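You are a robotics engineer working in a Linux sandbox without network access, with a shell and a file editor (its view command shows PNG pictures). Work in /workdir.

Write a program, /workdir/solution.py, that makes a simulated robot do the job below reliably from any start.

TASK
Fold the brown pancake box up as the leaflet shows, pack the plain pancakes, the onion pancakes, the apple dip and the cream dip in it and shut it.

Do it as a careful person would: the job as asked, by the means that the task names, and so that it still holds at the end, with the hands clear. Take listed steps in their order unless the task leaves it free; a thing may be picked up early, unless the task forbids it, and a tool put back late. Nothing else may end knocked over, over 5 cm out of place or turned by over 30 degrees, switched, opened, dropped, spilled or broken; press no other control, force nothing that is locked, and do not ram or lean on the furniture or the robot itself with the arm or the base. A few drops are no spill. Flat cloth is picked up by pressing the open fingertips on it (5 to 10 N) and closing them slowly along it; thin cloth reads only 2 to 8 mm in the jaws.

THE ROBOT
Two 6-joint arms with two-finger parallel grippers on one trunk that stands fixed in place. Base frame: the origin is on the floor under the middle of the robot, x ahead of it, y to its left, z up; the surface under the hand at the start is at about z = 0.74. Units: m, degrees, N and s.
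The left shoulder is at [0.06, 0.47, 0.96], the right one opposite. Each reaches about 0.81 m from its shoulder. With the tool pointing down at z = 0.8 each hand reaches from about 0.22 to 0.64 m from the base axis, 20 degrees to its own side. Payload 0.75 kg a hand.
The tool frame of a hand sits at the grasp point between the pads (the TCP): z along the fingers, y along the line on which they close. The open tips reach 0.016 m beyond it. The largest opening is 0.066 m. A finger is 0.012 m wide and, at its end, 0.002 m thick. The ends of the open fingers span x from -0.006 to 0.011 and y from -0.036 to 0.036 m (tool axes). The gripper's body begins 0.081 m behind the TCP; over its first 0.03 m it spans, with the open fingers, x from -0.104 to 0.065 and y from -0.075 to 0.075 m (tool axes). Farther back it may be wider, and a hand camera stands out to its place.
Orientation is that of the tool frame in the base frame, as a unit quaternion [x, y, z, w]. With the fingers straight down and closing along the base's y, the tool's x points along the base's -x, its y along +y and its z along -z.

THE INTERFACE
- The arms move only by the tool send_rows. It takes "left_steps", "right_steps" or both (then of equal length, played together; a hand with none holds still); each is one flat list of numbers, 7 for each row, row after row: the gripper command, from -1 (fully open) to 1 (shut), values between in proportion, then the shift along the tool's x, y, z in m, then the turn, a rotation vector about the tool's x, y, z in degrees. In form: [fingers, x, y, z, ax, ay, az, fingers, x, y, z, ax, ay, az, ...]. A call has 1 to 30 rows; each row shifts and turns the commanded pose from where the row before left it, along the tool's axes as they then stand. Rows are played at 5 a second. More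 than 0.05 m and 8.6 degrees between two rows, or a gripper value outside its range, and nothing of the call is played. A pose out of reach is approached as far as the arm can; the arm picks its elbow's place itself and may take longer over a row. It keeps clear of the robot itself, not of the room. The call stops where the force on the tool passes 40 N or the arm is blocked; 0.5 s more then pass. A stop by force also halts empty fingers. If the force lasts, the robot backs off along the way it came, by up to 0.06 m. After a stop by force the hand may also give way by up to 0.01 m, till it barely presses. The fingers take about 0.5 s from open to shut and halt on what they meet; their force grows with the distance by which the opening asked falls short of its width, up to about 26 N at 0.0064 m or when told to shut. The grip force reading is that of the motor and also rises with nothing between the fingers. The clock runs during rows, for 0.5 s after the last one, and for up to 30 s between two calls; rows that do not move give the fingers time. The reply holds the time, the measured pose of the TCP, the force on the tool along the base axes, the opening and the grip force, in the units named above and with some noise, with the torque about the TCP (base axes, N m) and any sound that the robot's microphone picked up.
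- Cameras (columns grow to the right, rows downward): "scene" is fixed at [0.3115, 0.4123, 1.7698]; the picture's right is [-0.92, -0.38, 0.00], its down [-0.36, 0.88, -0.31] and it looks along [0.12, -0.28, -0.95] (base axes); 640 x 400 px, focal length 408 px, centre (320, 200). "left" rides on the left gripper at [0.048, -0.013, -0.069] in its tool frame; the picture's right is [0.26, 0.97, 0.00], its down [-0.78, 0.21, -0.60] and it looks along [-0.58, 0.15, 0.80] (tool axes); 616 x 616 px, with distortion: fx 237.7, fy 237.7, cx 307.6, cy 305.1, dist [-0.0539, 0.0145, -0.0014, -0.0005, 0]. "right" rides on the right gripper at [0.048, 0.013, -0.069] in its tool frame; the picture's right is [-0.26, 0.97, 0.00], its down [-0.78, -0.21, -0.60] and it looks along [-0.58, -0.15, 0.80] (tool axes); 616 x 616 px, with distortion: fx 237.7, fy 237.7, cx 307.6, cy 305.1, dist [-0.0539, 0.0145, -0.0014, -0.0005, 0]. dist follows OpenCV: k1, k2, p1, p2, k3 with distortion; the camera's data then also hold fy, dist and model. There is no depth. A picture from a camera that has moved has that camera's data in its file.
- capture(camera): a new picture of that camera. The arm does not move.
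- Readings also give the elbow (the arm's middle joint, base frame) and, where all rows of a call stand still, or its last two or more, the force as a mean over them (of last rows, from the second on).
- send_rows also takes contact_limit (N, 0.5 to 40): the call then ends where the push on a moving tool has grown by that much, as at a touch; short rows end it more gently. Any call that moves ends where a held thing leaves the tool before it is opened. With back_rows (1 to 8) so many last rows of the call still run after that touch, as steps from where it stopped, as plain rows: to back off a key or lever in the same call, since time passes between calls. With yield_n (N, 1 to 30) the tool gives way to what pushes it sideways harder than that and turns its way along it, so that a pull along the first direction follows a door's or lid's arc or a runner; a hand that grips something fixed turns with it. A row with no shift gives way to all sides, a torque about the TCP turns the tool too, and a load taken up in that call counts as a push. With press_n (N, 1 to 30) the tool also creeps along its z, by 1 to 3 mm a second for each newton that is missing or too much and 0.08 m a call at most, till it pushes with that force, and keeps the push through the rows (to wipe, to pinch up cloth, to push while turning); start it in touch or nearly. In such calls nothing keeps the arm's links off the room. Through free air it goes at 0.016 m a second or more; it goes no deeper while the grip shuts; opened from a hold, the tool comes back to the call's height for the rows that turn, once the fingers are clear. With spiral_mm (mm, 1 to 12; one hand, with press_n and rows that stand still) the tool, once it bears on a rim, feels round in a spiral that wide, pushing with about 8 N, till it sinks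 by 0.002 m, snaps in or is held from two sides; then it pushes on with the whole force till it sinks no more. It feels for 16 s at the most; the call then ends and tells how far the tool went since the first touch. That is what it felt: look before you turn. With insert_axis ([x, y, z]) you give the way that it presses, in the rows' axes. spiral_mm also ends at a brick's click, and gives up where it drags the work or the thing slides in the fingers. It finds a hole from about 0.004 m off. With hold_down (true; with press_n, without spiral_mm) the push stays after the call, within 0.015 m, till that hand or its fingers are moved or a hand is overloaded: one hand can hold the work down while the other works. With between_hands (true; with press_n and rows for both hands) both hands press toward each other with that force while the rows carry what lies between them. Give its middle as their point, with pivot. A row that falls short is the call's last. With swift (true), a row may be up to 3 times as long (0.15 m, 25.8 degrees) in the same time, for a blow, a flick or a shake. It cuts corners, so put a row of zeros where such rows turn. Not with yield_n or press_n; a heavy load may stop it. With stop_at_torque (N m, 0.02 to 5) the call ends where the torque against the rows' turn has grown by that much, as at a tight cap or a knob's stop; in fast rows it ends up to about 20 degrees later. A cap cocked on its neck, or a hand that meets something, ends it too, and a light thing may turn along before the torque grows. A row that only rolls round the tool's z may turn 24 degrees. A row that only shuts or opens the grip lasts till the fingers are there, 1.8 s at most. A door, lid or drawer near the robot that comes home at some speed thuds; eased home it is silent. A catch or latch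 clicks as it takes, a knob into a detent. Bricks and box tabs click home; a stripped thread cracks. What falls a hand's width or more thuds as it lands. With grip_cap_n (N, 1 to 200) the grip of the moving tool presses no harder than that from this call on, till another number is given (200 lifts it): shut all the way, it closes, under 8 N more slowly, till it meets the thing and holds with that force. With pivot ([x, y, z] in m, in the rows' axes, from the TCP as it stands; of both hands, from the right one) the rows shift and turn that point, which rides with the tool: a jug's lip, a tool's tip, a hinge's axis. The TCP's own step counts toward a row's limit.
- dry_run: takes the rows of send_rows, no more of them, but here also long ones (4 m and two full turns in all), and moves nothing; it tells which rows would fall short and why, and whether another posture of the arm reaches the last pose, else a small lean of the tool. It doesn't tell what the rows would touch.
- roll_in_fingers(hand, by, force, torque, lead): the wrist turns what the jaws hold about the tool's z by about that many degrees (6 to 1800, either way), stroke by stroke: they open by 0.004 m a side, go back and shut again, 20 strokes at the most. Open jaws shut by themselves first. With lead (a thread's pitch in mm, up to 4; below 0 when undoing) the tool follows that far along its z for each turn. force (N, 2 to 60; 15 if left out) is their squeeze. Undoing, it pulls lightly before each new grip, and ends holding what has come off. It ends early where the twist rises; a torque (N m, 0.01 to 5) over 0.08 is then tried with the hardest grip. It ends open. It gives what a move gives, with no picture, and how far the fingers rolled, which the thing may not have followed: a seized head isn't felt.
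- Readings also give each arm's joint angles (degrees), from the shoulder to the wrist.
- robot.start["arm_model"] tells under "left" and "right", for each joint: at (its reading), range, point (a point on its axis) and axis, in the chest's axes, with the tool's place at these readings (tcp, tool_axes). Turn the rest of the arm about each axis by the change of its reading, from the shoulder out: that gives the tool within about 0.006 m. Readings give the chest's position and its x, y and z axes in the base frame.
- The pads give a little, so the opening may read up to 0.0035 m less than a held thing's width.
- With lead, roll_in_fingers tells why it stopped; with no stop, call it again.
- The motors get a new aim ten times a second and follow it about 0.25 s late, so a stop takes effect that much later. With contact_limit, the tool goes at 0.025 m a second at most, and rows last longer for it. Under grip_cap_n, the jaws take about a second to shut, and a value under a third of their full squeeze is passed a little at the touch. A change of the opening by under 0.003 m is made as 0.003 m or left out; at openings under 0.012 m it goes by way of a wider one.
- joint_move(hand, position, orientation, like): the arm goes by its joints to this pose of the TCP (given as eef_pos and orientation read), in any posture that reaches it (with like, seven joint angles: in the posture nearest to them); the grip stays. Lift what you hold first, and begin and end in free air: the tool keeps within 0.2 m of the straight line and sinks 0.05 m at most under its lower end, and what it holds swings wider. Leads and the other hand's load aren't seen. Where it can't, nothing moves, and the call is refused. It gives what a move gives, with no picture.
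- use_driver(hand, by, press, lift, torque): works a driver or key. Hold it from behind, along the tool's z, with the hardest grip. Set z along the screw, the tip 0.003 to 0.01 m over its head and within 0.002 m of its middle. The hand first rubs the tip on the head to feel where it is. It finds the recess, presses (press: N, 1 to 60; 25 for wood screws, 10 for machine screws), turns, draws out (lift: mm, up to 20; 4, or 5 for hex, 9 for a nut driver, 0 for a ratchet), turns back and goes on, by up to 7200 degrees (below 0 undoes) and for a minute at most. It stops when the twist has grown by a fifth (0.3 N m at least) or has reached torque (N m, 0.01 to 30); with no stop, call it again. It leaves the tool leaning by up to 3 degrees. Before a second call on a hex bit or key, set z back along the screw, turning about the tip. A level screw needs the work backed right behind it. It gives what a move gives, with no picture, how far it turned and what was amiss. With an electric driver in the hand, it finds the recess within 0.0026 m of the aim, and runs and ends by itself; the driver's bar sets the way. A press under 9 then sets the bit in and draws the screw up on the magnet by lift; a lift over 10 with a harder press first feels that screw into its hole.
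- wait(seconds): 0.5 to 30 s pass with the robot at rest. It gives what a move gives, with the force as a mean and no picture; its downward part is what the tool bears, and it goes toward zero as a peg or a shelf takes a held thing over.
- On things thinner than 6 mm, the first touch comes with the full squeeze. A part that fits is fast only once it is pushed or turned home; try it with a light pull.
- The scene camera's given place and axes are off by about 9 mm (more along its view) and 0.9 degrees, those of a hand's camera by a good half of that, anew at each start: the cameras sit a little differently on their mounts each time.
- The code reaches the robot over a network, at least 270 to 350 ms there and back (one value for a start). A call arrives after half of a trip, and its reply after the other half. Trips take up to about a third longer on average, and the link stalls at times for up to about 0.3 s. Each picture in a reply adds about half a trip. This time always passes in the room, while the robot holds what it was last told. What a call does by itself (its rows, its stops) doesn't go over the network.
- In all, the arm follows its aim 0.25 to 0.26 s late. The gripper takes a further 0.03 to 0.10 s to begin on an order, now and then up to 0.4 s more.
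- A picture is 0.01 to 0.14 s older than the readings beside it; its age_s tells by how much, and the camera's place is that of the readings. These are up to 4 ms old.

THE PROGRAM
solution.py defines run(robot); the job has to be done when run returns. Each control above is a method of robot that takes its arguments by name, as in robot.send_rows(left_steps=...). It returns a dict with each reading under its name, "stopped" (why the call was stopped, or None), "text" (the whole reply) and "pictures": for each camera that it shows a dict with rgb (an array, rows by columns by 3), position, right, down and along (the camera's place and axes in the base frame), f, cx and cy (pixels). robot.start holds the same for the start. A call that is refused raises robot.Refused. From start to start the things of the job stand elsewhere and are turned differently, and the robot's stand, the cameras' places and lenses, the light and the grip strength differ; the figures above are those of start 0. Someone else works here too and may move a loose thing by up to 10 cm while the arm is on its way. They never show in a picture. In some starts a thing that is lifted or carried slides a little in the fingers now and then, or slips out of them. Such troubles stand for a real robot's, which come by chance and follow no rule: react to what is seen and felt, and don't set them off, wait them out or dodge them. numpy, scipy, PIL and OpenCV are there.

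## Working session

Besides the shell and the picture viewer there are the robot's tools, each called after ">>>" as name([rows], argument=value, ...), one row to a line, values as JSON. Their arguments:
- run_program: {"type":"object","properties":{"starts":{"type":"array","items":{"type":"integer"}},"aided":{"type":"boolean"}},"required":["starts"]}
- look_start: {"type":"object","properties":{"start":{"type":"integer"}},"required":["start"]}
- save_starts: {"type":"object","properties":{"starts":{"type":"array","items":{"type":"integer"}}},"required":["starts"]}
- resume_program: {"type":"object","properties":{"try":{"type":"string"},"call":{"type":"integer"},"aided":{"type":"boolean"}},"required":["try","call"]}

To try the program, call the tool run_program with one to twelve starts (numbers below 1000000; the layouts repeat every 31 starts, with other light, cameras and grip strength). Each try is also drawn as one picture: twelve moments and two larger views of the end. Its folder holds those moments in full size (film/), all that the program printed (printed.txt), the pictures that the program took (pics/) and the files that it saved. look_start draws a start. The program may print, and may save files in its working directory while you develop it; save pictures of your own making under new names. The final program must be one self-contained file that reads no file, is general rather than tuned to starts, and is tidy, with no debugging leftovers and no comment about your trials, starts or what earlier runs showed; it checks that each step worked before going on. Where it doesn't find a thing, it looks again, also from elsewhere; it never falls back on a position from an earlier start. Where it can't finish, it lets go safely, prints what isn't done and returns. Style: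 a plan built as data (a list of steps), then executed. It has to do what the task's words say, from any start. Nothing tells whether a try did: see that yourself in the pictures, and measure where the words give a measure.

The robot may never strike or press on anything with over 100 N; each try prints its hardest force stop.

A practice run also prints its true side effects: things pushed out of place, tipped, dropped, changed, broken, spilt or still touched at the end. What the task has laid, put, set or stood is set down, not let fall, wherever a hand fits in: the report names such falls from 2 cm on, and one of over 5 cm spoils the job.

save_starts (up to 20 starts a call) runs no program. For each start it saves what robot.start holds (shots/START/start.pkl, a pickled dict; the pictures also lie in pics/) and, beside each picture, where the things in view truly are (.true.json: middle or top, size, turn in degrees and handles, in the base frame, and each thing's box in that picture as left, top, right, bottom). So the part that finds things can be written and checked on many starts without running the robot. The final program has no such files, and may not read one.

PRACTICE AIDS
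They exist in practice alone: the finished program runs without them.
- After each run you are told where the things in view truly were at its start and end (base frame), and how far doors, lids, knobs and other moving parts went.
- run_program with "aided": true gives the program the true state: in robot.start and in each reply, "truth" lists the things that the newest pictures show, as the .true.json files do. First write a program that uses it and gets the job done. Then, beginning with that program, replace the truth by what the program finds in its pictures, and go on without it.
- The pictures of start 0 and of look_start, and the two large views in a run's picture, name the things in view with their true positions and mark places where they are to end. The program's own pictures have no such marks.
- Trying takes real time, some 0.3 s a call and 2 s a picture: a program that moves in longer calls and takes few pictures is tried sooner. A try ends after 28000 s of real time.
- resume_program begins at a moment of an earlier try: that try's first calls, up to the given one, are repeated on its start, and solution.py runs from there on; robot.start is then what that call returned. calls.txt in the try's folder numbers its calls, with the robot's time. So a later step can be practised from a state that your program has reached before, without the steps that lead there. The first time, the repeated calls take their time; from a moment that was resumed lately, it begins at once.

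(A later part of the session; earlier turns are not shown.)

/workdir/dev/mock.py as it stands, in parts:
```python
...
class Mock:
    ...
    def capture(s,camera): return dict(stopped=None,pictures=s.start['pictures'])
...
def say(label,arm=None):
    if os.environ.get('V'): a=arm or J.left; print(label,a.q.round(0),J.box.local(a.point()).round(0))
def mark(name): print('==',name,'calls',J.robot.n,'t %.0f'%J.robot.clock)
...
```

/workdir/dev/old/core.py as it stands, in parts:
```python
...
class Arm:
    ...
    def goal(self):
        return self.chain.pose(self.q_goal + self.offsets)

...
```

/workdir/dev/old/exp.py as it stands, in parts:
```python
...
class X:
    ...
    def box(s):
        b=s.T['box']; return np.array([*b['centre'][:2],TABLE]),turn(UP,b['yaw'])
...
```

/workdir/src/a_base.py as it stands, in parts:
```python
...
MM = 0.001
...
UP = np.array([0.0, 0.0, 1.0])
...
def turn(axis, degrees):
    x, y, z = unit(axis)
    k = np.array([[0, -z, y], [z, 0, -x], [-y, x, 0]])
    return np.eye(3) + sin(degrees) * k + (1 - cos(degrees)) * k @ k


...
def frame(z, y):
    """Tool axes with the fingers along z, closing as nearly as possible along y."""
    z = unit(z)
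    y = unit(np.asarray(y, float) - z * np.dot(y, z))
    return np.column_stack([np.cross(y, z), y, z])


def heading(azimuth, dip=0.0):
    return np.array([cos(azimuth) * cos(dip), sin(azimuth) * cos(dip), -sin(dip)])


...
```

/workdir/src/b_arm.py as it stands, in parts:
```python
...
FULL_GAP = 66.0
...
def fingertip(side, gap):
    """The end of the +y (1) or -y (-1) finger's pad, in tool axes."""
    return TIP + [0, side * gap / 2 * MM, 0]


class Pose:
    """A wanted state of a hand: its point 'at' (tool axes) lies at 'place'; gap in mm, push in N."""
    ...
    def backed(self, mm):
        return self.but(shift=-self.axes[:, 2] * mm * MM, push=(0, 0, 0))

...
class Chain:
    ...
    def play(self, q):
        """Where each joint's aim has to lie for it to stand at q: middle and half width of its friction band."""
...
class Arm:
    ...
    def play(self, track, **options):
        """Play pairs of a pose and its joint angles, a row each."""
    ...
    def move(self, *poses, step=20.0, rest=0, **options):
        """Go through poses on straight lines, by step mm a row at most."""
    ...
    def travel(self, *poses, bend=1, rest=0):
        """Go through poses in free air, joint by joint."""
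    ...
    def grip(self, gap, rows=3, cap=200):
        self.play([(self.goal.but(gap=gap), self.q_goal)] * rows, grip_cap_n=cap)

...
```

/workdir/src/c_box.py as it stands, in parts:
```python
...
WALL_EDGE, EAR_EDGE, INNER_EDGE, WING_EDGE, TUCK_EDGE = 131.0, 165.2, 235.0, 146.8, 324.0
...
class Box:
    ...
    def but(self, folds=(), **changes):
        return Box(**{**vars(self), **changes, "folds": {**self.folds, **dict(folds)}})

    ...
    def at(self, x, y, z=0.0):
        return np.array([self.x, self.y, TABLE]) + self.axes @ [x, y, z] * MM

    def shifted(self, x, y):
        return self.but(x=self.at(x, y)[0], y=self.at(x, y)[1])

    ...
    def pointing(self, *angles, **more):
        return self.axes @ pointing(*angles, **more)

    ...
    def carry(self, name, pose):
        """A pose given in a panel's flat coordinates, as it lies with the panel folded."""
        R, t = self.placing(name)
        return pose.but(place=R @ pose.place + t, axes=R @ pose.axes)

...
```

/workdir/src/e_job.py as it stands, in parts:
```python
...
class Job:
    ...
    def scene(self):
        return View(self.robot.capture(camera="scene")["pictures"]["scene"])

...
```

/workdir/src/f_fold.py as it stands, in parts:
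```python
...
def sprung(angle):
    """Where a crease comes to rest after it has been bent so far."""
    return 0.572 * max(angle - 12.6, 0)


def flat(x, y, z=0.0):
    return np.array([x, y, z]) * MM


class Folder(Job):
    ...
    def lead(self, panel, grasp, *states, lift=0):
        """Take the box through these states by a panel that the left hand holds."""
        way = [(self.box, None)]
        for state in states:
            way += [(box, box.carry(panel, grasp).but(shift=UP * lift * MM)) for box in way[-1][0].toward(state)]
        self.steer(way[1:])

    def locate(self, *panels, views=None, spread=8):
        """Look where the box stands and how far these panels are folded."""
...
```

```bash
cd /workdir && cat mk.py dev/harness.py dev/mock.py dev/design.py dev/load.py dev/geom.py dev/stubs.py dev/mont.py ex/b.py ex/lib.py; ls runs/024_start13 runs/024_start13/film
```

```text
#!/usr/bin/env python3
# mk.py exp.py [run mark]
import sys,glob,pickle,base64,zlib,py_compile
src=''.join(open(f).read() for f in sorted(glob.glob('/workdir/src/[a-y]_*.py')))
state=None
if len(sys.argv)>2:
    d=glob.glob(f'/workdir/runs/{sys.argv[2]}*')[0]; m=pickle.load(open(d+'/marks.pkl','rb'))[sys.argv[3]]
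    state=base64.b64encode(zlib.compress(pickle.dumps(m))).decode(); print('resume',d.split('/')[-1],'call',m[0])
open('/workdir/solution.py','w').write(src+f'STATE={state!r}\n'+open('/workdir/dev/harness.py').read()+open(sys.argv[1]).read())
py_compile.compile('/workdir/solution.py',doraise=True)
# ======== dev harness
import pickle,base64,zlib,re as _re
np.set_printoptions(precision=2,suppress=True,linewidth=220)
class Logged:
    def __init__(s,robot,base):
        s._r=robot; s.start=robot.start; s.Refused=robot.Refused; s.log=[('start',{},robot.start)]; s.n=base; s.T={}; s.seen=[]; s.clock=robot.start.get('clock',0); s.upd(robot.start)
    def upd(s,r):
        s.clock=r.get('clock',s.clock)
        if 'truth' in r: s.seen=[]
        for t in r.get('truth',[]): n=t['name'].replace('brown pancake box','').strip() or 'box'; s.T[n]=t; s.seen.append(n)
    def __getattr__(s,name):
        f=getattr(s._r,name)
        def call(**kw):
            r=f(**kw); s.n+=1; s.log.append((name,kw,r)); s.upd(r)
            if r.get('stopped'): print(f'#{s.n} STOP',r['stopped'][:200])
            for l in r.get('text','').splitlines():
                if _re.search('reach|sound|click|heard|thud',l) and name!='capture': print(f'#{s.n} NOTE',l[:200])
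            return r
        return call
def plain(o):
    if isinstance(o,Logged): return '@robot'
    if type(o).__name__ in ('Arm','Chain','Pose','Box','Job','Folder','Packer','Tub'): return {'@':type(o).__name__,**{k:plain(v) for k,v in vars(o).items()}}
    if isinstance(o,dict): return {k:plain(v) for k,v in o.items()}
    if isinstance(o,(list,tuple)): return type(o)(plain(v) for v in o)
    return None if type(o).__name__=='View' else o
def unplain(o,robot):
    if isinstance(o,str) and o=='@robot': return robot
    if isinstance(o,dict) and '@' in o:
        x=object.__new__(TOP() if o['@'] in ('Job','Folder','Packer') else globals()[o['@']]); vars(x).update({k:unplain(v,robot) for k,v in o.items() if k!='@'}); return x
    if isinstance(o,dict): return {k:unplain(v,robot) for k,v in o.items()}
    if isinstance(o,(list,tuple)): return type(o)(unplain(v,robot) for v in o)
    return o
MARKS={}; J=None
def TOP(): return globals().get('Packer',Folder)
def mark(name): MARKS[name]=(J.robot.n,plain(J)); print(f'== {name} #{J.robot.n} t={J.robot.clock:.0f}',state())
def true_box():
    b=J.robot.T['box']; return Box(*b['centre'][:2],b['yaw'],{n:tf(n) for n in PANELS})
def tf(n):
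    n={'tuck':'tuck flap'}.get(n,n).replace('outer','outer wall').replace('inner','inner wall').replace('rim','wall top').replace('wing','lid wing')
    return J.robot.T.get(n,{}).get('now',0.0)
def state():
    r=J.robot
    if 'box' not in r.T or J.box is None: return ''
    b=r.T['box']; d=J.box.local([*b['centre'][:2],0])
    return f"d({d[0]:.0f},{d[1]:.0f},{(b['yaw']-J.box.yaw+180)%360-180:.0f}) "+(f"tilt{b['tilt']} " if b['tilt'] else '')+' '.join(f"{''.join(w[0] for w in n.split())}={r.T[n]['now']:.0f}" for n in r.seen if abs(r.T[n].get('now',0))>1.5)
def say(label,arm=None):
    a=arm or J.left; B=J.box.axes; f=lambda v,k=0: '('+','.join(f'{x:.{k}f}' for x in v)+')'
    print(f"#{J.robot.n} {label} {a.name[0]}{f(J.box.local(a.point(a.goal.at)))} e{f(a.miss@B/MM,1)} F{f(a.force@B)} op{a.opening:.1f} |",state())
def run(robot):
    global J
    base,saved=pickle.loads(zlib.decompress(base64.b64decode(STATE))) if STATE else (0,None)
    robot=Logged(robot,base); J=unplain(saved,robot) if saved else TOP()(robot)
    try: main(J)
    except Trouble as e: print('TROUBLE',e)
    finally: mark('end'); pickle.dump(robot.log,open('log.pkl','wb')); pickle.dump(MARKS,open('marks.pkl','wb'))
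# mock.py exp.py start | run mark : kinematic dry run with clearance checks (perception stubbed)
import sys,io,contextlib,os
ARGS=sys.argv[1:]
exec(open('/workdir/dev/load.py').read())
class Refused(Exception): pass
class Mock:
    Refused=Refused
    def __init__(s,start):
        s.start=start; s.st={k:v for k,v in start.items() if k!='truth'}; s.st['text']=''; s.ch={h:Chain(start['arm_model'][h],np.array(start['chest position'])) for h in HANDS}
        s.cmd={h:(np.array(s.st[h+'_eef_pos']),Rotation.from_quat(s.st[h+'_orientation']).as_matrix()) for h in HANDS}
        s.q={h:np.array(s.st[h+'_joint angles'])[MOVING_JOINTS] for h in HANDS}
    def put(s,h,p,R,like=None):
        q,m=s.ch[h].solve(p,R,s.q[h] if like is None else like)
        if m>0.002: print('MOCK: out of reach',h,p,m,q.round(0))
        if like is None and np.abs(q-s.q[h]).max()>22: print('MOCK: joint jump',h,s.q[h].round(0),q.round(0))
        s.q[h]=q; s.cmd[h]=(p,R); a=getattr(J,h); qq=a.q_goal if like is None else q; p,R=s.ch[h].pose(qq)
        s.st[h+'_eef_pos']=list(p); s.st[h+'_orientation']=list(Rotation.from_matrix(R).as_quat()); s.st[h+'_joint angles']=list(np.insert(qq,2,0))
    def send_rows(s,**kw):
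        for h in s.ch:
            if h+'_steps' in kw:
                rows=np.reshape(kw[h+'_steps'],(-1,7)); assert len(rows)<=30
                for r in rows:
                    assert np.linalg.norm(r[1:4])<=0.05 and np.linalg.norm(r[4:])<=8.6,r
                    p,R=s.cmd[h]; s.put(h,p+R@r[1:4],R@from_rotvec(r[4:])); s.st[h+'_opening']=max((1-r[0])*0.033,0.0022)
        s.st['clock']+=0.8+0.2*len(rows); return dict(s.st)
    def joint_move(s,hand,position,orientation,like=None):
        s.put(hand,np.array(position),Rotation.from_quat(orientation).as_matrix(),np.array(like)[MOVING_JOINTS]); return dict(s.st)
    def capture(s,camera): return dict(stopped=None,pictures=s.start['pictures'])
    def wait(s,seconds): return dict(s.st)
from scipy.spatial import cKDTree
LIM=float(os.environ.get('LIM',8)); WAY=None
def check(arm,items):
    worst={}; Q=[]; other=J.right if arm is J.left else J.left; O=cKDTree(arm_cloud(other.chain,other.name,other.q_goal,other.goal.gap)[0])
    for k,(box,gap,q) in enumerate(items):
        Q.append(q); W,tag=arm_cloud(arm.chain,arm.name,q,gap); c={}
        if box is not None:
            for n in PANELS:
                d=panel_dist(box,n,W)
                if not TRAVEL: d[tag=='tip']=99
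                i=d.argmin(); c[n]=(d[i],tag[i])
            c.update({k_:v for k_,v in clear(arm.chain,arm.name,q,gap,box,PANELS).items() if k_ not in PANELS})
        d=O.query(W)[0]; c['arm']=(d.min()/MM-15,tag[d.argmin()])
        for n,v in c.items():
            if v[0]<worst.get(n,(LIM,))[0]: worst[n]=(*v,k)
    Q=np.array(Q); L=arm.chain.limits; m=min((Q-L[:,0]).min(),(L[:,1]-Q).min()); q5=np.abs(Q[:,4]).min()
    txt=' '.join(f'{n}:{v[0]:.0f}({v[1]}@{v[2]}/{len(items)})' for n,v in worst.items())+(f' LIMIT {m:.0f} {Q[np.minimum(Q-L[:,0],L[:,1]-Q).min(1).argmin()].round(0)}' if m<8 else '')+(f' Q5 {q5:.0f}' if q5<20 else '')+(f' ELBOW {Q[:,2].min():.0f}' if Q[:,2].min()<35 else '')
    if txt:
        import traceback; fr=[f for f in traceback.extract_stack() if f.filename=='<string>' and f.name not in ('play','move','travel','steer','lead','check','play2','travel2','steer2','grip','<module>','main')]
        print('  !',arm.name[0],'/'.join(f'{f.name}:{f.lineno}' for f in fr[-2:]),txt)
_play=Arm.play; _steer=Folder.steer
def play2(self,track,**kw):
    if WAY is None: items=[(J.box,p.gap,q) for p,q in track]
    else:
        items=[]; k=0
        for p,q in track:
            items.append((WAY[min(k,len(WAY)-1)][0],p.gap,q))
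            if k<len(WAY) and np.allclose(p.tcp,WAY[k][1].tcp,atol=1e-6) and np.allclose(p.axes,WAY[k][1].axes,atol=1e-6): k+=1
    if items: check(self,items)
    return _play(self,track,**kw)
def steer2(self,way,*a,**kw):
    global WAY
    WAY=way
    try: return _steer(self,way,*a,**kw)
    finally: WAY=None
TRAVEL=False; _travel=Arm.travel
def travel2(*a,**k):
    global TRAVEL
    TRAVEL=True
    try: return _travel(*a,**k)
    finally: TRAVEL=False
Arm.travel=travel2; Arm.play=play2; Folder.steer=steer2
exec(open('/workdir/dev/stubs.py').read())
def say(label,arm=None):
    if os.environ.get('V'): a=arm or J.left; print(label,a.q.round(0),J.box.local(a.point()).round(0))
def mark(name): print('==',name,'calls',J.robot.n,'t %.0f'%J.robot.clock)
exec(open(ARGS[0]).read())
if len(ARGS)==3 and '_' in ARGS[1]:
    job,L=load(ARGS[1],ARGS[2]); n=int(ARGS[1].split('start')[1])%31; s0=pickle.load(open(f'/workdir/shots/{n}/start.pkl','rb')); m=Mock(s0); R_=Logged(m,0); J=job; J.robot=R_
    for h in HANDS:
        a=getattr(J,h); a.robot=R_; m.q[h]=a.q.copy(); m.put(h,*a.aim)
    todo=[None]
else: todo=ARGS[1:]
for n in todo:
    if n is not None:
        n=int(n); print('start',n); R_=Logged(Mock(pickle.load(open(f'/workdir/shots/{n}/start.pkl','rb'))),0); J=TOP()(R_); J.box=STARTS[n]
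        for h in HANDS: getattr(J,h).anchor(REST[h])
    try: main(J)
    except Trouble as e:
        import traceback; print('TROUBLE',e,[f'{f.name}:{f.lineno}' for f in traceback.extract_tb(e.__traceback__)][2:])
    mark('end')
import glob,pickle,warnings,json,time
warnings.filterwarnings('ignore')
for f in sorted(glob.glob('/workdir/src/[a-x]_*.py')): exec(open(f).read())
exec(open('/workdir/dev/geom.py').read())
np.set_printoptions(precision=3,suppress=True,linewidth=200)
st=pickle.load(open('/workdir/shots/13/start.pkl','rb'))
CH={h:Chain(st['arm_model'][h],np.array(st['chest position'])) for h in HANDS}
def truth(n,cam='scene'): return {t['name']:t for t in json.load(open(f'/workdir/shots/{n}/pics/000_{cam}.true.json'))['things']}
def true_box(n):
    b=truth(n)['brown pancake box']; return Box(*b['centre'][:2],b['yaw'])
STARTS=[true_box(n) for n in range(20)]
exec(open('/workdir/dev/design.py').read())
STATE=None; exec(open('/workdir/dev/harness.py').read()); np.set_printoptions(precision=3)
def rundir(r): return glob.glob(f'/workdir/runs/{r}*')[0]
def load(r,m='end'):
    d=rundir(r); return unplain(pickle.load(open(d+'/marks.pkl','rb'))[m][1],None),pickle.load(open(d+'/log.pkl','rb'))
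def views(job,log,h):
    out=[]; a=getattr(job,h)
    for i,(n,kw,r) in enumerate(log):
        if h+'_eef_pos' in r: a.read(r); last=r
        if n=='capture' and kw['camera']==h:
            class R_:
                def capture(camera): return r
            a.robot=R_; v=a.look(); v.raw=r['pictures'][h]['rgb']; v.opening=a.opening; v.truth=last.get('truth'); v.call=i; out.append(v)
    return out
# offline clearance checks (exec after the sources)
def hand_cloud(name,gap):
    P=[];tag=[]
    for s in (-1,1):
        for z in np.r_[np.arange(16,-50,-4.),-50,-65,-80]:
            k=min(1,(16-z)/66); x0,x1=-2.5-26.5*k,7.5+21.5*k; yi=gap/2+4*k; yo=gap/2+1.5+25.5*k
            for x in np.linspace(x0,x1,3+int(k*4)):
                for y in (yi,yo): P.append((x,s*y,z)); tag.append('tip' if z>-25 else 'finger')
    def block(x,y,z,t):
        for a in sweep(*x,13):
            for b in sweep(*y,13):
                for c in sweep(*z,14): P.append((a,b,c)); tag.append(t)
    block((-25,25),(-75,75),(-108,-81),'rail'); cy=-13 if name=='left' else 13
    block((40,65),(cy-15,cy+15),(-95,-68),'cam'); block((-104,-60),(-25,25),(-150,-100),'d405'); block((-30,30),(-30,30),(-215,-120),'body')
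    return np.array(P)*MM,np.array(tag)
_cl={}
def arm_cloud(chain,name,q,gap):
    k=(name,round(gap/2)*2)
    if k not in _cl: _cl[k]=hand_cloud(name,k[1])
    P,tag=_cl[k]; p,R,pts,ax=chain.links(q); W=P@R.T+p
    u=ax[4]; v=np.cross(ax[3],u)
    F=np.array([pts[4]+(pts[2]-pts[4])*t+0.03*(a*u+b*v) for t in np.linspace(0,1,14) for a,b in ((1,0),(-1,0),(0,1),(0,-1))])
    return np.vstack([W,F]),np.r_[tag,['forearm']*len(F)]
def panel_dist(box,name,W):
    R,t=box.placing(name); L=(W-t)@R/MM; poly=np.array(PANELS[name][3],float); a=poly; b=np.roll(poly,-1,0); e=b-a
    ok=(e**2).sum(1)>1e-9; a,b,e=a[ok],b[ok],e[ok]
    d=L[:,None,:2]-a; tt=np.clip((d*e).sum(2)/(e**2).sum(1),0,1); dist=np.linalg.norm(d-tt[...,None]*e,axis=2).min(1)
    y=L[:,None,1]; cr=((a[:,1]>y)!=(b[:,1]>y))&(L[:,None,0]<a[:,0]+(y-a[:,1])*e[:,0]/np.where(e[:,1]==0,1e-9,e[:,1]))
    dist[cr.sum(1)%2==1]=0
    return np.hypot(dist,np.maximum(np.abs(L[:,2]-1.5)-1.5,0))
def clear(chain,name,q,gap,box,skip=()):
    W,tag=arm_cloud(chain,name,q,gap); out={}
    for n in PANELS:
        d=panel_dist(box,n,W); d[(tag=='tip')&(n in skip)]=999; i=d.argmin(); out[n]=(d[i],tag[i])
    z=np.where(tag=='tip',9,W[:,2]); i=z.argmin(); out['table']=((z[i]-TABLE)/MM,tag[i])
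    g=np.maximum(W[:,0]-0.177,W[:,2]-0.85); i=g.argmin(); out['guard']=(g[i]/MM,tag[i])
    e=np.where(W[:,1]<0.48,0.62+(W[:,2]-TABLE)*0.35-W[:,0],9); i=e.argmin(); out['easel']=(e[i]/MM,tag[i])
    return out
def show(chain,name,poses,boxes,bend=1,skip=(),lim=12,labels=None,quiet=False):
    q=None; worst=999; lines=[]; Q=[]
    for i,(p,b) in enumerate(zip(poses,boxes)):
        q,m=chain.posture(p.tcp,p.axes,bend) if q is None else chain.solve(p.tcp,p.axes,q); Q.append(q)
        c=clear(chain,name,q,p.gap,b,skip) if not quiet else {}
        lines.append(f"{labels[i] if labels is not None else i:>5.0f} q {q.round(0).astype(int)} {'MISS %.3f'%m if m>.002 else ''} "+' '.join(f'{k}:{v[0]:.0f}({v[1]})' for k,v in c.items() if v[0]<lim))
        if m>.002: worst=-99
    Q=np.array(Q); margin=min(worst,(Q-chain.limits[:,0]).min(),(chain.limits[:,1]-Q).min(),np.abs(Q[:,4]).min(),Q[:,2].min()-20)
    if not quiet: print('\n'.join(lines))
    return margin
Folder.locate=lambda *a,**k: None
Job.find_box=lambda s: None
import sys,cv2,numpy as np
# mont.py out cols scale files...
out,cols,sc=sys.argv[1],int(sys.argv[2]),float(sys.argv[3]); fs=sys.argv[4:]
ims=[]
for f in fs:
    im=cv2.imread(f); im=cv2.resize(im,None,fx=sc,fy=sc,interpolation=cv2.INTER_AREA if sc<1 else cv2.INTER_CUBIC)
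    cv2.putText(im,f.split('/')[-1][:-4],(4,14),0,0.5,(0,255,255),1); ims.append(im)
h=max(i.shape[0] for i in ims); w=max(i.shape[1] for i in ims); rows=-(-len(ims)//cols)
W=np.zeros((rows*h,cols*w,3),np.uint8)
for k,i in enumerate(ims): W[k//cols*h:k//cols*h+i.shape[0],k%cols*w:k%cols*w+i.shape[1]]=i
cv2.imwrite(out,W)
def main(j):
    j.raise_back_wall(); mark('back')
    j.left.travel(Pose(j.box.at(-60,-110,150),j.box.pointing(90,90,0),66)); j.locate('back wall'); mark('seen')
    j.pinch_up('front wall',(55,-WALL_EDGE),90,1,35); j.left.move(j.left.goal.but(shift=UP*0.03+j.box.axes@flat(0,-30))); j.left.travel(Pose(j.box.at(-60,-110,150),j.box.pointing(90,90,0),66))
    j.hold(); j.locate('back wall','front wall'); mark('held')
    j.crease_front_wall(); mark('front')
def pinch(j,name,edge,az,angle,gap=60,side=1,lean=0,N=10,over=3):
    a=j.left; inw=heading(az); E=np.array([*edge,0])*MM
    ax=frame(-UP,inw*side)@turn([0,1,0],lean); L=fingertip(-side,gap)+[-np.sign(lean)*5*MM,0,0]
    tilt=lambda t: turn(np.cross(UP,inw),-t)@ax
    P=lambda d,z,t,**k: j.box.carry('floor',Pose(E+inw*d*MM+UP*z*MM,tilt(t),gap,L,**k))
    a.travel(P(-8,50,8)); a.move(P(-8,3,8),step=8); a.move(P(-6,0,8),P(over,0,8),P(over,0,3),step=2); say('in')
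    a.move(P(over,0,3,push=-UP*N),rest=1); a.grip(0,5,cap=5); say('pinched')
    c=j.box.at(0,0)+j.box.axes@inw*over*MM; j.box=j.box.but(x=c[0],y=c[1])
    flat=Pose(E,tilt(3),0,L,-UP*N); end=j.box.but({name:angle})
    a.move(*[b.carry(name,flat) for b in j.box.toward(end,degrees=3)]); say('raised')
    a.play([(a.goal.but(gap=66,push=-UP*5),a.q_goal)]*3,grip_cap_n=200)
    a.move(a.goal.backed(30).but(shift=UP*0.01),step=6); j.box=j.box.but({name:0.572*(angle-12.6)}); say('off')
def hold_pose(x,y,az,roll=0,gap=0,push=(0,0,0)):
    return Pose(np.array([x,y,CARD/2])*MM,pointing(az,0,roll),gap,np.array([2.5,0,6])*MM,push)
def grab(j,name,flat,box,gap=40,back=50):
    a=j.left; p=box.carry(name,flat).but(gap=gap)
    a.travel(p.backed(back).but(shift=UP*0.04)); a.move(p.backed(back),p,step=8); say('around'); a.grip(0,4); j.box=box; say('gripped')
def follow(j,name,flat,end,push=4,label=None):
    j.left.move(*[b.carry(name,flat).but(push=-UP*push) for b in j.box.toward(end)]); j.box=end; say(label or 'moved')
runs/024_start13:
calls.txt
film
film.png
log.pkl
marks.pkl
pics
printed.txt
solution.py

runs/024_start13/film:
00_73s.png
01_83s.png
02_97s.png
03_103s.png
04_121s.png
05_128s.png
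06_144s.png
07_152s.png
08_176s.png
09_186s.png
10_209s.png
11_216s.png
```

View /workdir/start0/pics/000_scene.png

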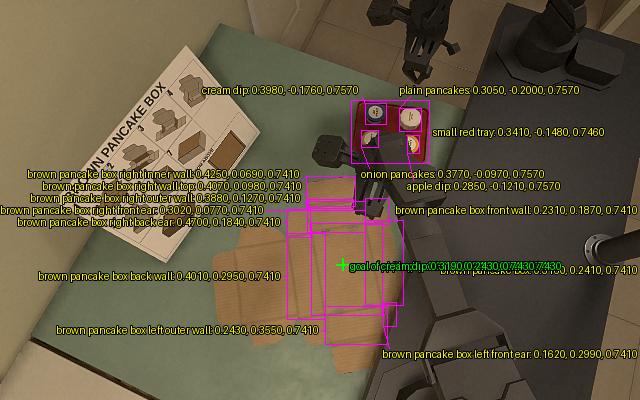

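View /workdir/runs/024_start13/film.png

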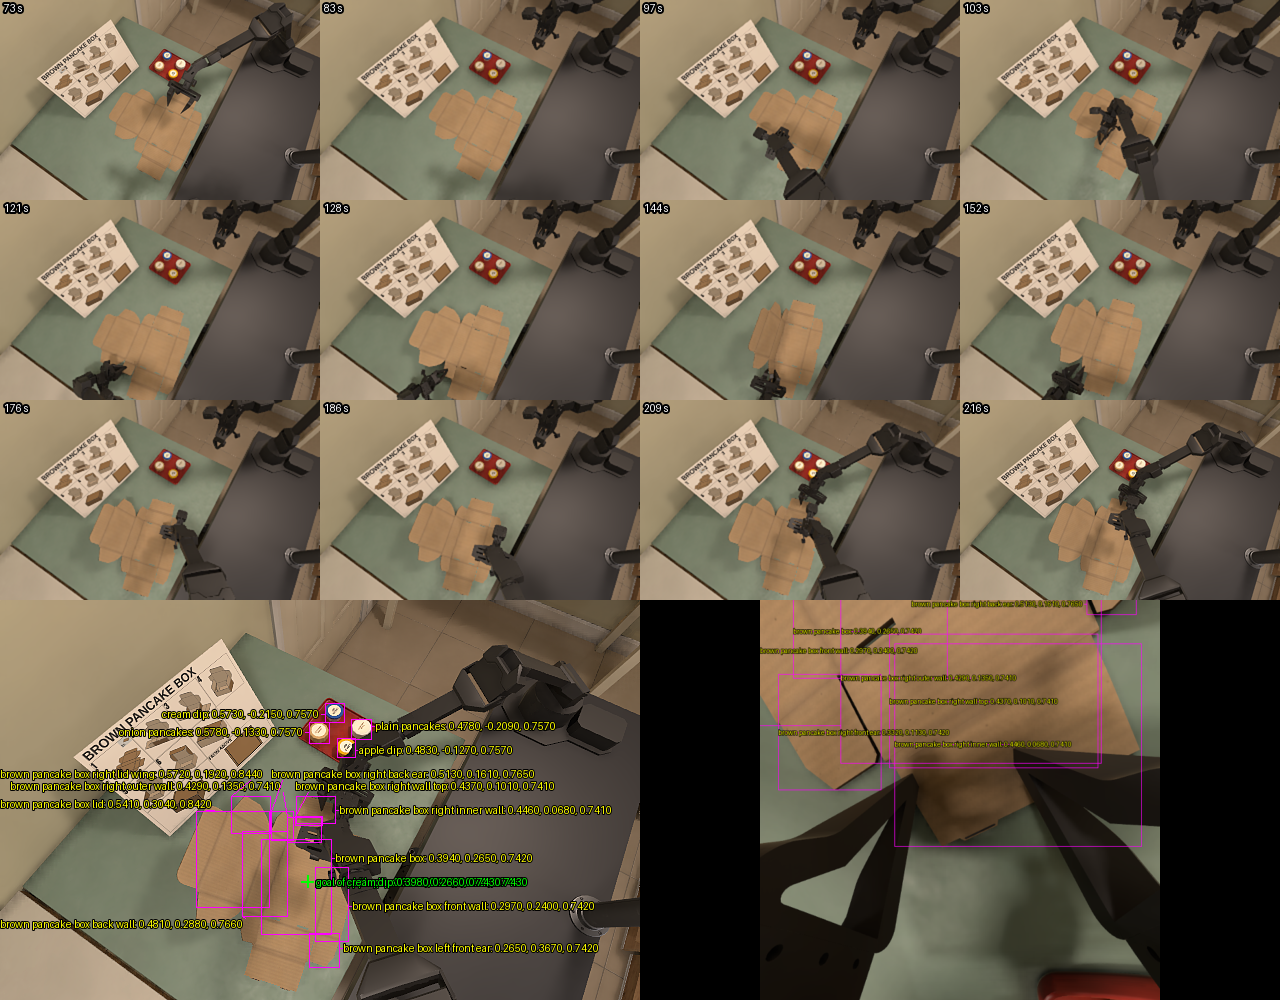

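```bash
cd /workdir && cat runs/024_start13/printed.txt; ls runs/024_start13/pics | head -80; ls pics
```

```text
#37 pinched l(-165,91,-2) e(0.3,-2.8,-1.6) F(-2,-2,13) op59.6 | d(6,5,-0) 
#38 raised l(-136,92,54) e(-0.3,-1.8,-2.2) F(-7,-6,12) op59.5 | d(5,5,-1) lbe=57
locate [ 0.32 -0.06 -0.73 -1.52] [0.28 0.5  0.09 0.68] 102 {'left back ear': 24}
#43 around l(-125,105,25) e(1.6,-0.7,-0.6) F(2,13,-9) op37.0 | d(9,0,1) lbe=24
locate [ -3.07 -10.95   1.92   0.  ] [0.85 1.6  0.44 8.  ] 57 {'left back ear': 41}
#45 gripped [-139.65  113.15    1.5 ] l(-131,113,26) e(2.3,-1.2,0.0) F(2,10,-2) op2.1 | d(1,3,-2) lbe=41
#49 turned l(-129,114,27) e(0.8,0.8,-0.9) F(1,-6,3) op2.1 | d(9,8,0) lbe=41
#50 10 40 l(-130,107,38) e(0.1,-0.7,-0.7) F(-1,11,-7) op2.1 | d(8,7,0) tilt2 lbe=40 bw=7 fw=2
#51 25 27 l(-136,101,40) e(-0.8,0.0,-0.9) F(-2,10,-7) op2.7 | d(9,6,1) tilt3 lbe=26 bw=17 fw=3
#52 45 7 l(-139,96,40) e(0.8,-0.9,0.3) F(1,-4,4) op3.4 | d(8,1,0) tilt4 lbe=5 bw=33 fw=4
#53 60 0 l(-137,92,43) e(2.3,0.9,-0.5) F(-1,10,-7) op3.4 | d(8,-0,-1) tilt3 lbe=-2 bw=49 fw=3
#54 80 0 l(-139,76,48) e(0.5,-0.8,-1.3) F(-2,8,-7) op2.7 | d(7,0,-1) tilt2 bw=72 fw=2
== upright #55 t=136 d(7,-1,-2) tilt2 bw=74 fw=2
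#56 bent l(-138,43,40) e(1.7,-0.4,-0.9) F(-1,2,5) op2.2 | d(7,2,-2) tilt1 bw=121
#57 pushed l(-131,43,28) e(1.2,-0.5,-1.4) F(-2,7,-8) op18.9 | d(12,-14,2) lbe=18 bw=86
#58 pushed l(-131,38,23) e(1.4,-1.4,-1.9) F(-2,5,-2) op26.2 | d(15,-19,5) lbe=20 bw=76
#59 pushed l(-131,33,18) e(1.2,-3.3,-2.4) F(-1,-0,-1) op26.2 | d(18,-23,6) lbe=19 bw=73
#60 pushed l(-132,32,13) e(-0.4,-1.8,-2.4) F(-1,-0,-7) op26.0 | d(19,-23,6) lbe=18 bw=72
#61 pushed l(-133,32,8) e(-1.0,-0.6,-1.0) F(-1,-0,-1) op26.2 | d(20,-24,6) lbe=17 bw=69
#62 back l(-131,79,37) e(0.9,-1.3,-0.1) F(1,-9,3) op25.9 | d(22,-12,4) lbe=14 bw=52
#64 released l(-209,-28,134) e(-1.4,1.5,-0.6) F(-3,7,-6) op25.9 | d(22,-12,4) lbe=14 bw=52
== back #64 t=156 d(22,-12,4) lbe=14 bw=52
locate [-14.45 -19.73   4.58 -30.56] [0.19 0.2  0.07 1.96] 166 {'back wall': 56}
== seen #66 t=162 d(6,5,-1) lbe=14 bw=52
#70 pinched l(51,-132,-1) e(-3.9,-1.5,-1.1) F(-4,-2,12) op58.8 | d(5,6,-1) bw=52
#71 raised l(51,-121,30) e(-4.1,-0.4,-5.5) F(-5,-6,3) op37.1 | d(5,3,-1) bw=51
#78 hold r(205,-22,2) e(0.0,0.1,-0.8) F(3,-4,17) op59.9 | d(8,9,0) 
locate [  4.76  -1.39   0.48  -3.62 -12.36] [0.2  0.23 0.08 4.33 1.21] 137 {'back wall': 53, 'front wall': 0}
== held #79 t=194 d(6,4,-0) 
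#81 behind l(56,-135,15) e(1.3,-2.3,-0.1) F(2,1,4) op56.0 | d(6,4,-0) bw=51
#82 pushed l(55,-116,41) e(0.2,-0.2,-0.7) F(0,0,-8) op56.0 | d(6,4,-0) bw=51
#83 pushed l(56,-87,61) e(1.0,0.8,0.6) F(-7,-5,2) op44.9 | d(6,4,-0) bw=51
#84 pushed l(57,-55,54) e(1.8,0.6,0.6) F(10,5,-5) op19.0 | d(6,4,-0) bw=51
#85 pushed l(54,-29,39) e(-0.5,1.0,0.0) F(-7,-4,5) op16.0 | d(6,4,-0) bw=51
#86 pushed l(56,-16,13) e(0.6,-0.2,0.4) F(-5,-3,4) op16.0 | d(6,4,-0) bw=51
#88 off l(57,-75,115) e(2.1,-0.5,-0.9) F(2,1,-6) op31.6 | d(6,4,-0) bw=51
== front #88 t=216 d(6,4,-0) bw=51
== end #88 t=216 d(6,4,-0) bw=51
058_left.json
058_left.png
061_left.json
061_left.png
088_left.json
088_left.png
103_left.json
103_left.png
a.png
leaf.png
m0.png
m1.png
r00.png
r01.png
r02.png
r03.png
r04.png
r05.png
r06.png
r07.png
r08.png
r09.png
r10.png
r11.png
r12.png
r13.png
r14.png
r15.png
r16.png
r17.png
r18.png
r19.png
r20.png
r21.png
r22.png
r23.png
r24.png
r25.png
r26.png
r27.png
r28.png
r29.png
r30.png
r31.png
r32.png
r33.png
r34.png
r35.png
r36.png
r37.png
r38.png
r39.png
r40.png
r41.png
r42.png
```

```bash
cd /workdir && cat > ex/c.py <<'EOF'
def main(j):
    arm, ear, grasp = j.left, "left back ear", j.ear_grasp
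    for wall,angle,lift in [(110,0,3),(130,-8,2),(145,-18,1),(160,-27,0),(170,-32,0)]:
        j.lead(ear, grasp(40), j.box.but({"back wall": wall, ear: angle}), lift=lift); say(f'{wall} {angle}')
    j.robot.capture(camera='scene')
    for wall,angle,lift in [(140,-15,1),(110,0,1),(85,15,1)]:
        j.lead(ear, grasp(40), j.box.but({"back wall": wall, ear: angle}), lift=lift); say(f'{wall} {angle}')
    mark('gripped')
    arm.grip(30); say('open')
    arm.move(arm.goal.backed(60)); say('released')
    j.left.travel(Pose(j.box.at(-60,-110,150),j.box.pointing(90,90,0),66)); j.locate('back wall',ear); mark('seen')
EOF
python3 dev/mock.py ex/c.py 024_start13 upright && ./mk.py ex/c.py 024_start13 upright
```

```text
  ! l  left inner:4(rail@2/3) table:7(rail@2/3)
== gripped calls 9 t 16
  ! l  left wing:2(d405@12/29)
== seen calls 12 t 25
== end calls 12 t 25
resume 024_start13 call 55
```

>>> resume_program(try="024_start13", call=55, aided=true)

```text
start 13: the program ran to its end; ended at 164 s after 13 calls; force stops 0; side effects: none; picture: runs/025_start13/film.png
truly, at the start (base frame, m): brown pancake box middle [0.341, 0.166, 0.741], turned -86.0 degrees; plain pancakes middle [0.478, -0.209, 0.757], turned 86.0 degrees; brown pancake box inside top [0.345, 0.166, 0.743], turned -86.0 degrees; onion pancakes middle [0.578, -0.133, 0.757], turned 86.0 degrees; apple dip middle [0.483, -0.127, 0.757], turned 86.0 degrees; cream dip middle [0.573, -0.215, 0.757], turned 86.0 degrees; brown pancake box right front ear middle [0.251, 0.028, 0.741], turned to -0.0 degrees (shut 90.0, open 0.0); brown pancake box front wall middle [0.241, 0.159, 0.741], turned to 0.0 degrees (shut 90.0, open 0.0); brown pancake box right outer wall middle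 [0.35, 0.031, 0.741], turned to 0.0 degrees (shut 90.0, open 0.0); brown pancake box right wall top middle [0.352, -0.004, 0.741], turned to 0.0 degrees (shut 90.0, open 0.0); small red tray middle [0.528, -0.171, 0.746], turned 86.0 degrees; brown pancake box right inner wall middle [0.355, -0.038, 0.741], turned to 0.0 degrees (shut 90.0, open 0.0); brown pancake box right back ear middle [0.449, 0.042, 0.741], turned to 0.0 degrees (shut 90.0, open 0.0); brown pancake box back wall middle [0.441, 0.172, 0.741], turned to -0.0 degrees (shut 90.0, open 0.0); brown pancake box left front ear middle [0.233, 0.29, 0.741], turned to -0.0 degrees (shut 90.0, open 0.0); brown pancake box left outer wall middle [0.332, 0.3, 0.741], turned to 0.0 degrees (shut 90.0, open 0.0)
truly, at the end (base frame, m): brown pancake box middle [0.426, 0.275, 0.741], turned -69.0 degrees; plain pancakes middle [0.478, -0.209, 0.757], turned 86.0 degrees; brown pancake box inside top [0.429, 0.277, 0.743], turned -69.0 degrees; onion pancakes middle [0.578, -0.133, 0.757], turned 86.0 degrees; apple dip middle [0.483, -0.127, 0.757], turned 86.0 degrees; cream dip middle [0.573, -0.215, 0.757], turned 86.0 degrees; brown pancake box left front ear middle [0.287, 0.363, 0.743], turned to 1.2 degrees (shut 90.0, open 0.0); brown pancake box front wall middle [0.332, 0.24, 0.742], turned to 0.8 degrees (shut 90.0, open 0.0); brown pancake box left outer wall middle [0.378, 0.402, 0.742], turned to 0.6 degrees (shut 90.0, open 0.0); brown pancake box left lid wing middle [0.473, 0.417, 0.871], turned to 0.0 degrees (shut 90.0, open 0.0); brown pancake box left wall top middle [0.366, 0.434, 0.742], turned to 0.9 degrees (shut 90.0, open 0.0); brown pancake box left inner wall middle [0.354,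 0.466, 0.744], turned to 0.9 degrees (shut 90.0, open 0.0); brown pancake box lid middle [0.513, 0.308, 0.87], turned to -0.1 degrees (shut 90.0, open 0.0); brown pancake box left back ear middle [0.448, 0.423, 0.772], turned to 3.5 degrees (shut 90.0, open 0.0); brown pancake box tuck flap middle [0.53, 0.314, 0.963], turned to 0.0 degrees (shut 90.0, open 0.0); brown pancake box back wall middle [0.496, 0.302, 0.773], turned to 79.2 degrees (shut 90.0, open 0.0)
truly, parts that move: brown pancake box right front ear turns from 90 (shut) to 0 (open) degrees: -0 at the start, -0 to -0 on the way, -0 at the end; brown pancake box front wall turns from 90 (shut) to 0 (open) degrees: 0 at the start, 0 to 4.3 on the way, 0.8 at the end; brown pancake box right outer wall turns from 90 (shut) to 0 (open) degrees: 0 at the start, 0 to 0 on the way, 0 at the end; brown pancake box right wall top turns from 90 (shut) to 0 (open) degrees: 0 at the start, 0 to 0 on the way, 0 at the end; brown pancake box right inner wall turns from 90 (shut) to 0 (open) degrees: 0 at the start, 0 to 0 on the way, 0 at the end; brown pancake box right back ear turns from 90 (shut) to 0 (open) degrees: 0 at the start, 0 to 0 on the way, 0 at the end; brown pancake box back wall turns from 90 (shut) to 0 (open) degrees: -0 at the start, -0 to 145.2 on the way, 79.2 at the end; brown pancake box left front ear turns from 90 (shut) to 0 (open) degrees: -0 at the start, -0 to 1.4 on the way, 1.2 at the end
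#56 110 0 l(-138,53,46) e(1.6,-0.8,-0.3) F(-2,7,-8) op2.2 | d(7,1,-2) tilt1 bw=106
#57 130 -8 l(-138,44,41) e(0.9,-0.4,0.3) F(-1,2,5) op2.1 | d(7,2,-2) tilt1 lbe=-7 bw=126
#58 145 -18 l(-137,41,39) e(0.3,1.0,1.4) F(-2,5,-7) op2.7 | d(6,2,-2) tilt1 lbe=-16 bw=139
#59 160 -27 l(-137,38,36) e(-1.7,3.9,2.3) F(-1,4,8) op5.7 | d(7,1,-2) lbe=-17 bw=143
#60 170 -32 l(-138,36,35) e(-4.4,6.7,5.5) F(-2,7,12) op8.3 | d(7,2,-1) lbe=-18 bw=145
#62 140 -15 l(-138,41,37) e(0.6,-0.4,-1.5) F(2,-2,-6) op2.1 | d(-11,-34,-20) tilt1 lbe=-3 bw=134
#63 110 0 l(-139,56,46) e(0.4,1.9,2.1) F(1,-4,5) op2.1 | d(1,-14,-12) tilt11 lbe=4 lwt=7 liw=5 bw=113
#64 85 15 l(-138,63,48) e(0.3,0.6,0.5) F(-2,-1,-5) op2.0 | d(25,28,9) tilt10 lbe=5 low=2 lwt=5 liw=3 bw=87
== gripped #64 t=153 d(25,28,9) tilt10 lbe=5 low=2 lwt=5 liw=3 bw=87
#65 open l(-137,63,48) e(0.9,0.7,0.6) F(-1,1,-6) op30.0 | d(20,28,11) lbe=4 bw=79
#66 released l(-181,55,85) e(1.7,1.2,-2.3) F(0,1,-8) op30.0 | d(20,28,11) lbe=4 bw=79
locate [ 23.88 -10.11  10.84  -7.13 -10.21] [0.21 0.21 0.08 0.54 0.89] 157 {'back wall': 78, 'left back ear': 5}
== seen #68 t=163 d(7,5,0) lbe=4 bw=79
== end #68 t=163 d(7,5,0) lbe=4 bw=79
```

```bash
cd /workdir && ls runs/025_start13/pics runs/025_start13/film; cat runs/025_start13/calls.txt | tail -14 | cut -c1-200; python3 - <<'EOF'
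import cv2,glob
f=glob.glob('runs/025_start13/pics/*scene.png'); print(f)
im=cv2.imread(sorted(f)[-1]); cv2.imwrite('pics/a.png',cv2.resize(im[150:400,150:500],None,fx=3,fy=3,interpolation=cv2.INTER_CUBIC))
EOF
```

```text
runs/025_start13/film:
00_73s.png
01_83s.png
02_91s.png
03_103s.png
04_110s.png
05_121s.png
06_128s.png
07_136s.png
08_144s.png
09_155s.png
10_163s.png
11_164s.png

runs/025_start13/pics:
082_scene.json
082_scene.png
090_left.json
090_left.png
55 135.9 s send_rows
56 138.4 s send_rows
57 140.3 s send_rows
58 141.9 s send_rows
59 143.6 s send_rows
60 144.9 s send_rows
61 145.3 s capture
62 148.0 s send_rows
63 150.4 s send_rows
64 152.8 s send_rows
65 154.8 s send_rows
66 156.3 s send_rows
67 162.9 s send_rows
68 163.2 s capture
['runs/025_start13/pics/082_scene.png']
```

View /workdir/pics/a.png

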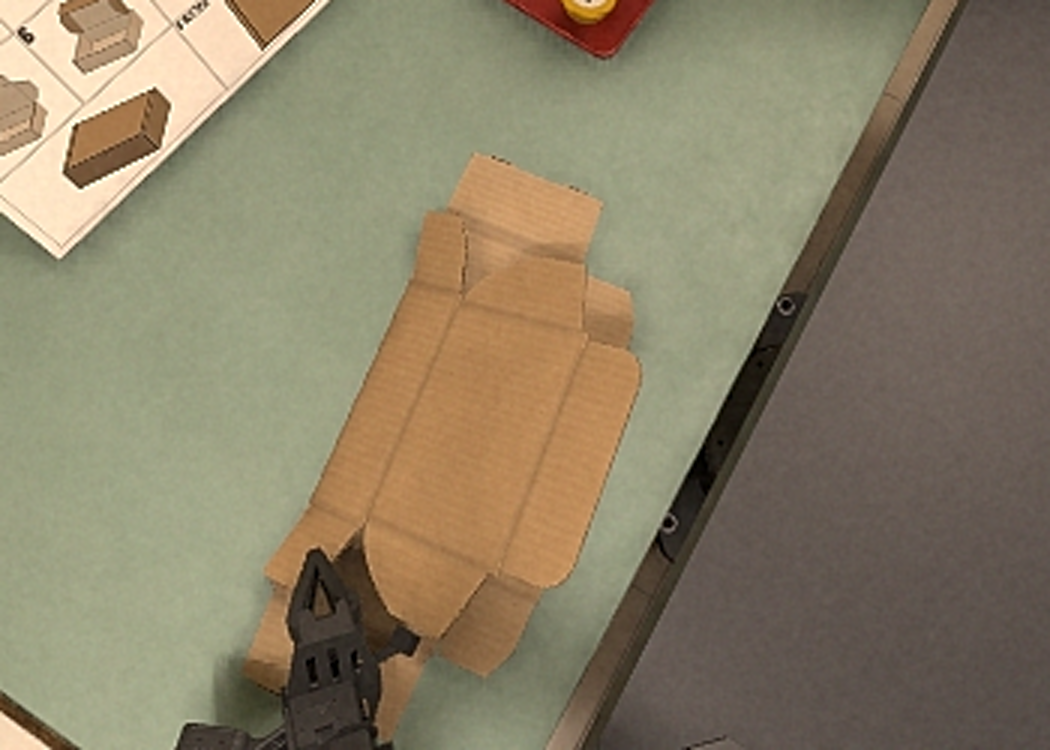

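```bash
cd /workdir
cat > ex/c.py <<'EOF'
def pinch(self, panel, edge, azimuth, side, angle=55, gap=60, tilt0=3, N=10, cap=5):
        arm, inward, shove = self.left, heading(azimuth), 3
        def grasp(depth, height, tilt, push=0):
            axes = turn(np.cross(inward, UP), tilt) @ frame(-UP, inward * side)
            return Pose(flat(*edge, height) + inward * depth * MM, axes, gap, fingertip(-side, gap), -UP * push)
        def pose(*values):
            return self.box.carry("floor", grasp(*values))
        arm.travel(pose(-8, 50, 8))
        arm.move(pose(-8, 3, 8), step=10)
        arm.move(pose(-6, 0, 8), pose(-6,0,8,4), step=2.5, rest=1); say('table')
        arm.move(pose(shove, 0, 8,2), step=2.5, rest=1); say('shoved')
        arm.move(pose(shove, 0, tilt0), pose(shove, 0, tilt0, N), step=2.5, rest=1); say('pressed')
        arm.grip(0, rows=5, cap=cap)
        self.box = self.box.shifted(*inward[:2] * shove)
        say("pinched"); arm.look()
        for a in (6,12,22,angle):
            self.lead(panel, grasp(0, 0, tilt0, N).but(gap=0), self.box.but({panel: a})); say(f"raised {a}")
            ok=arm.opening>gap-6
            if not ok: break
        arm.play([(arm.goal.but(gap=FULL_GAP, push=-UP * 5), arm.q_goal)] * 3, grip_cap_n=200)
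        self.box = self.box.but({panel: sprung(angle)*ok})
        arm.move(arm.goal.backed(20).but(shift=UP * 0.01), arm.goal.backed(20).but(shift=UP * 0.06), step=12)
        return ok
def main(j):
    arm, ear, grasp = j.left, "left back ear", j.ear_grasp
    for wall,angle,lift in [(110,0,3),(130,-8,2),(148,-19,1),(110,0,1),(85,10,1)]:
        j.lead(ear, grasp(40), j.box.but({"back wall": wall, ear: angle}), lift=lift); say(f'{wall} {angle}')
    mark('gripped')
    arm.grip(30)
    arm.move(arm.goal.backed(60),arm.goal.backed(60).but(shift=j.box.axes@flat(0,-120,40))); say('released')
    def look():
        j.left.travel(Pose(j.box.at(-20,-110,150),j.box.pointing(90,90,0),66)); j.locate('back wall',ear)
    look(); mark('seen')
    for kw in [dict(gap=60,tilt0=3),dict(gap=54,tilt0=3.2),dict(gap=54,tilt0=4.2),dict(gap=54,tilt0=2.2)]:
        print(kw)
        if pinch(j,'front wall',(55,-WALL_EDGE),90,1,35,**kw): break
        look()
    look(); mark('pinched')
EOF
python3 dev/mock.py ex/c.py 024_start13 upright && ./mk.py ex/c.py 024_start13 upright
```

```text
== gripped calls 5 t 11
== seen calls 8 t 22
{'gap': 60, 'tilt0': 3}
{'gap': 54, 'tilt0': 3.2}
{'gap': 54, 'tilt0': 4.2}
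{'gap': 54, 'tilt0': 2.2}
== pinched calls 53 t 89
== end calls 53 t 89
resume 024_start13 call 55
```

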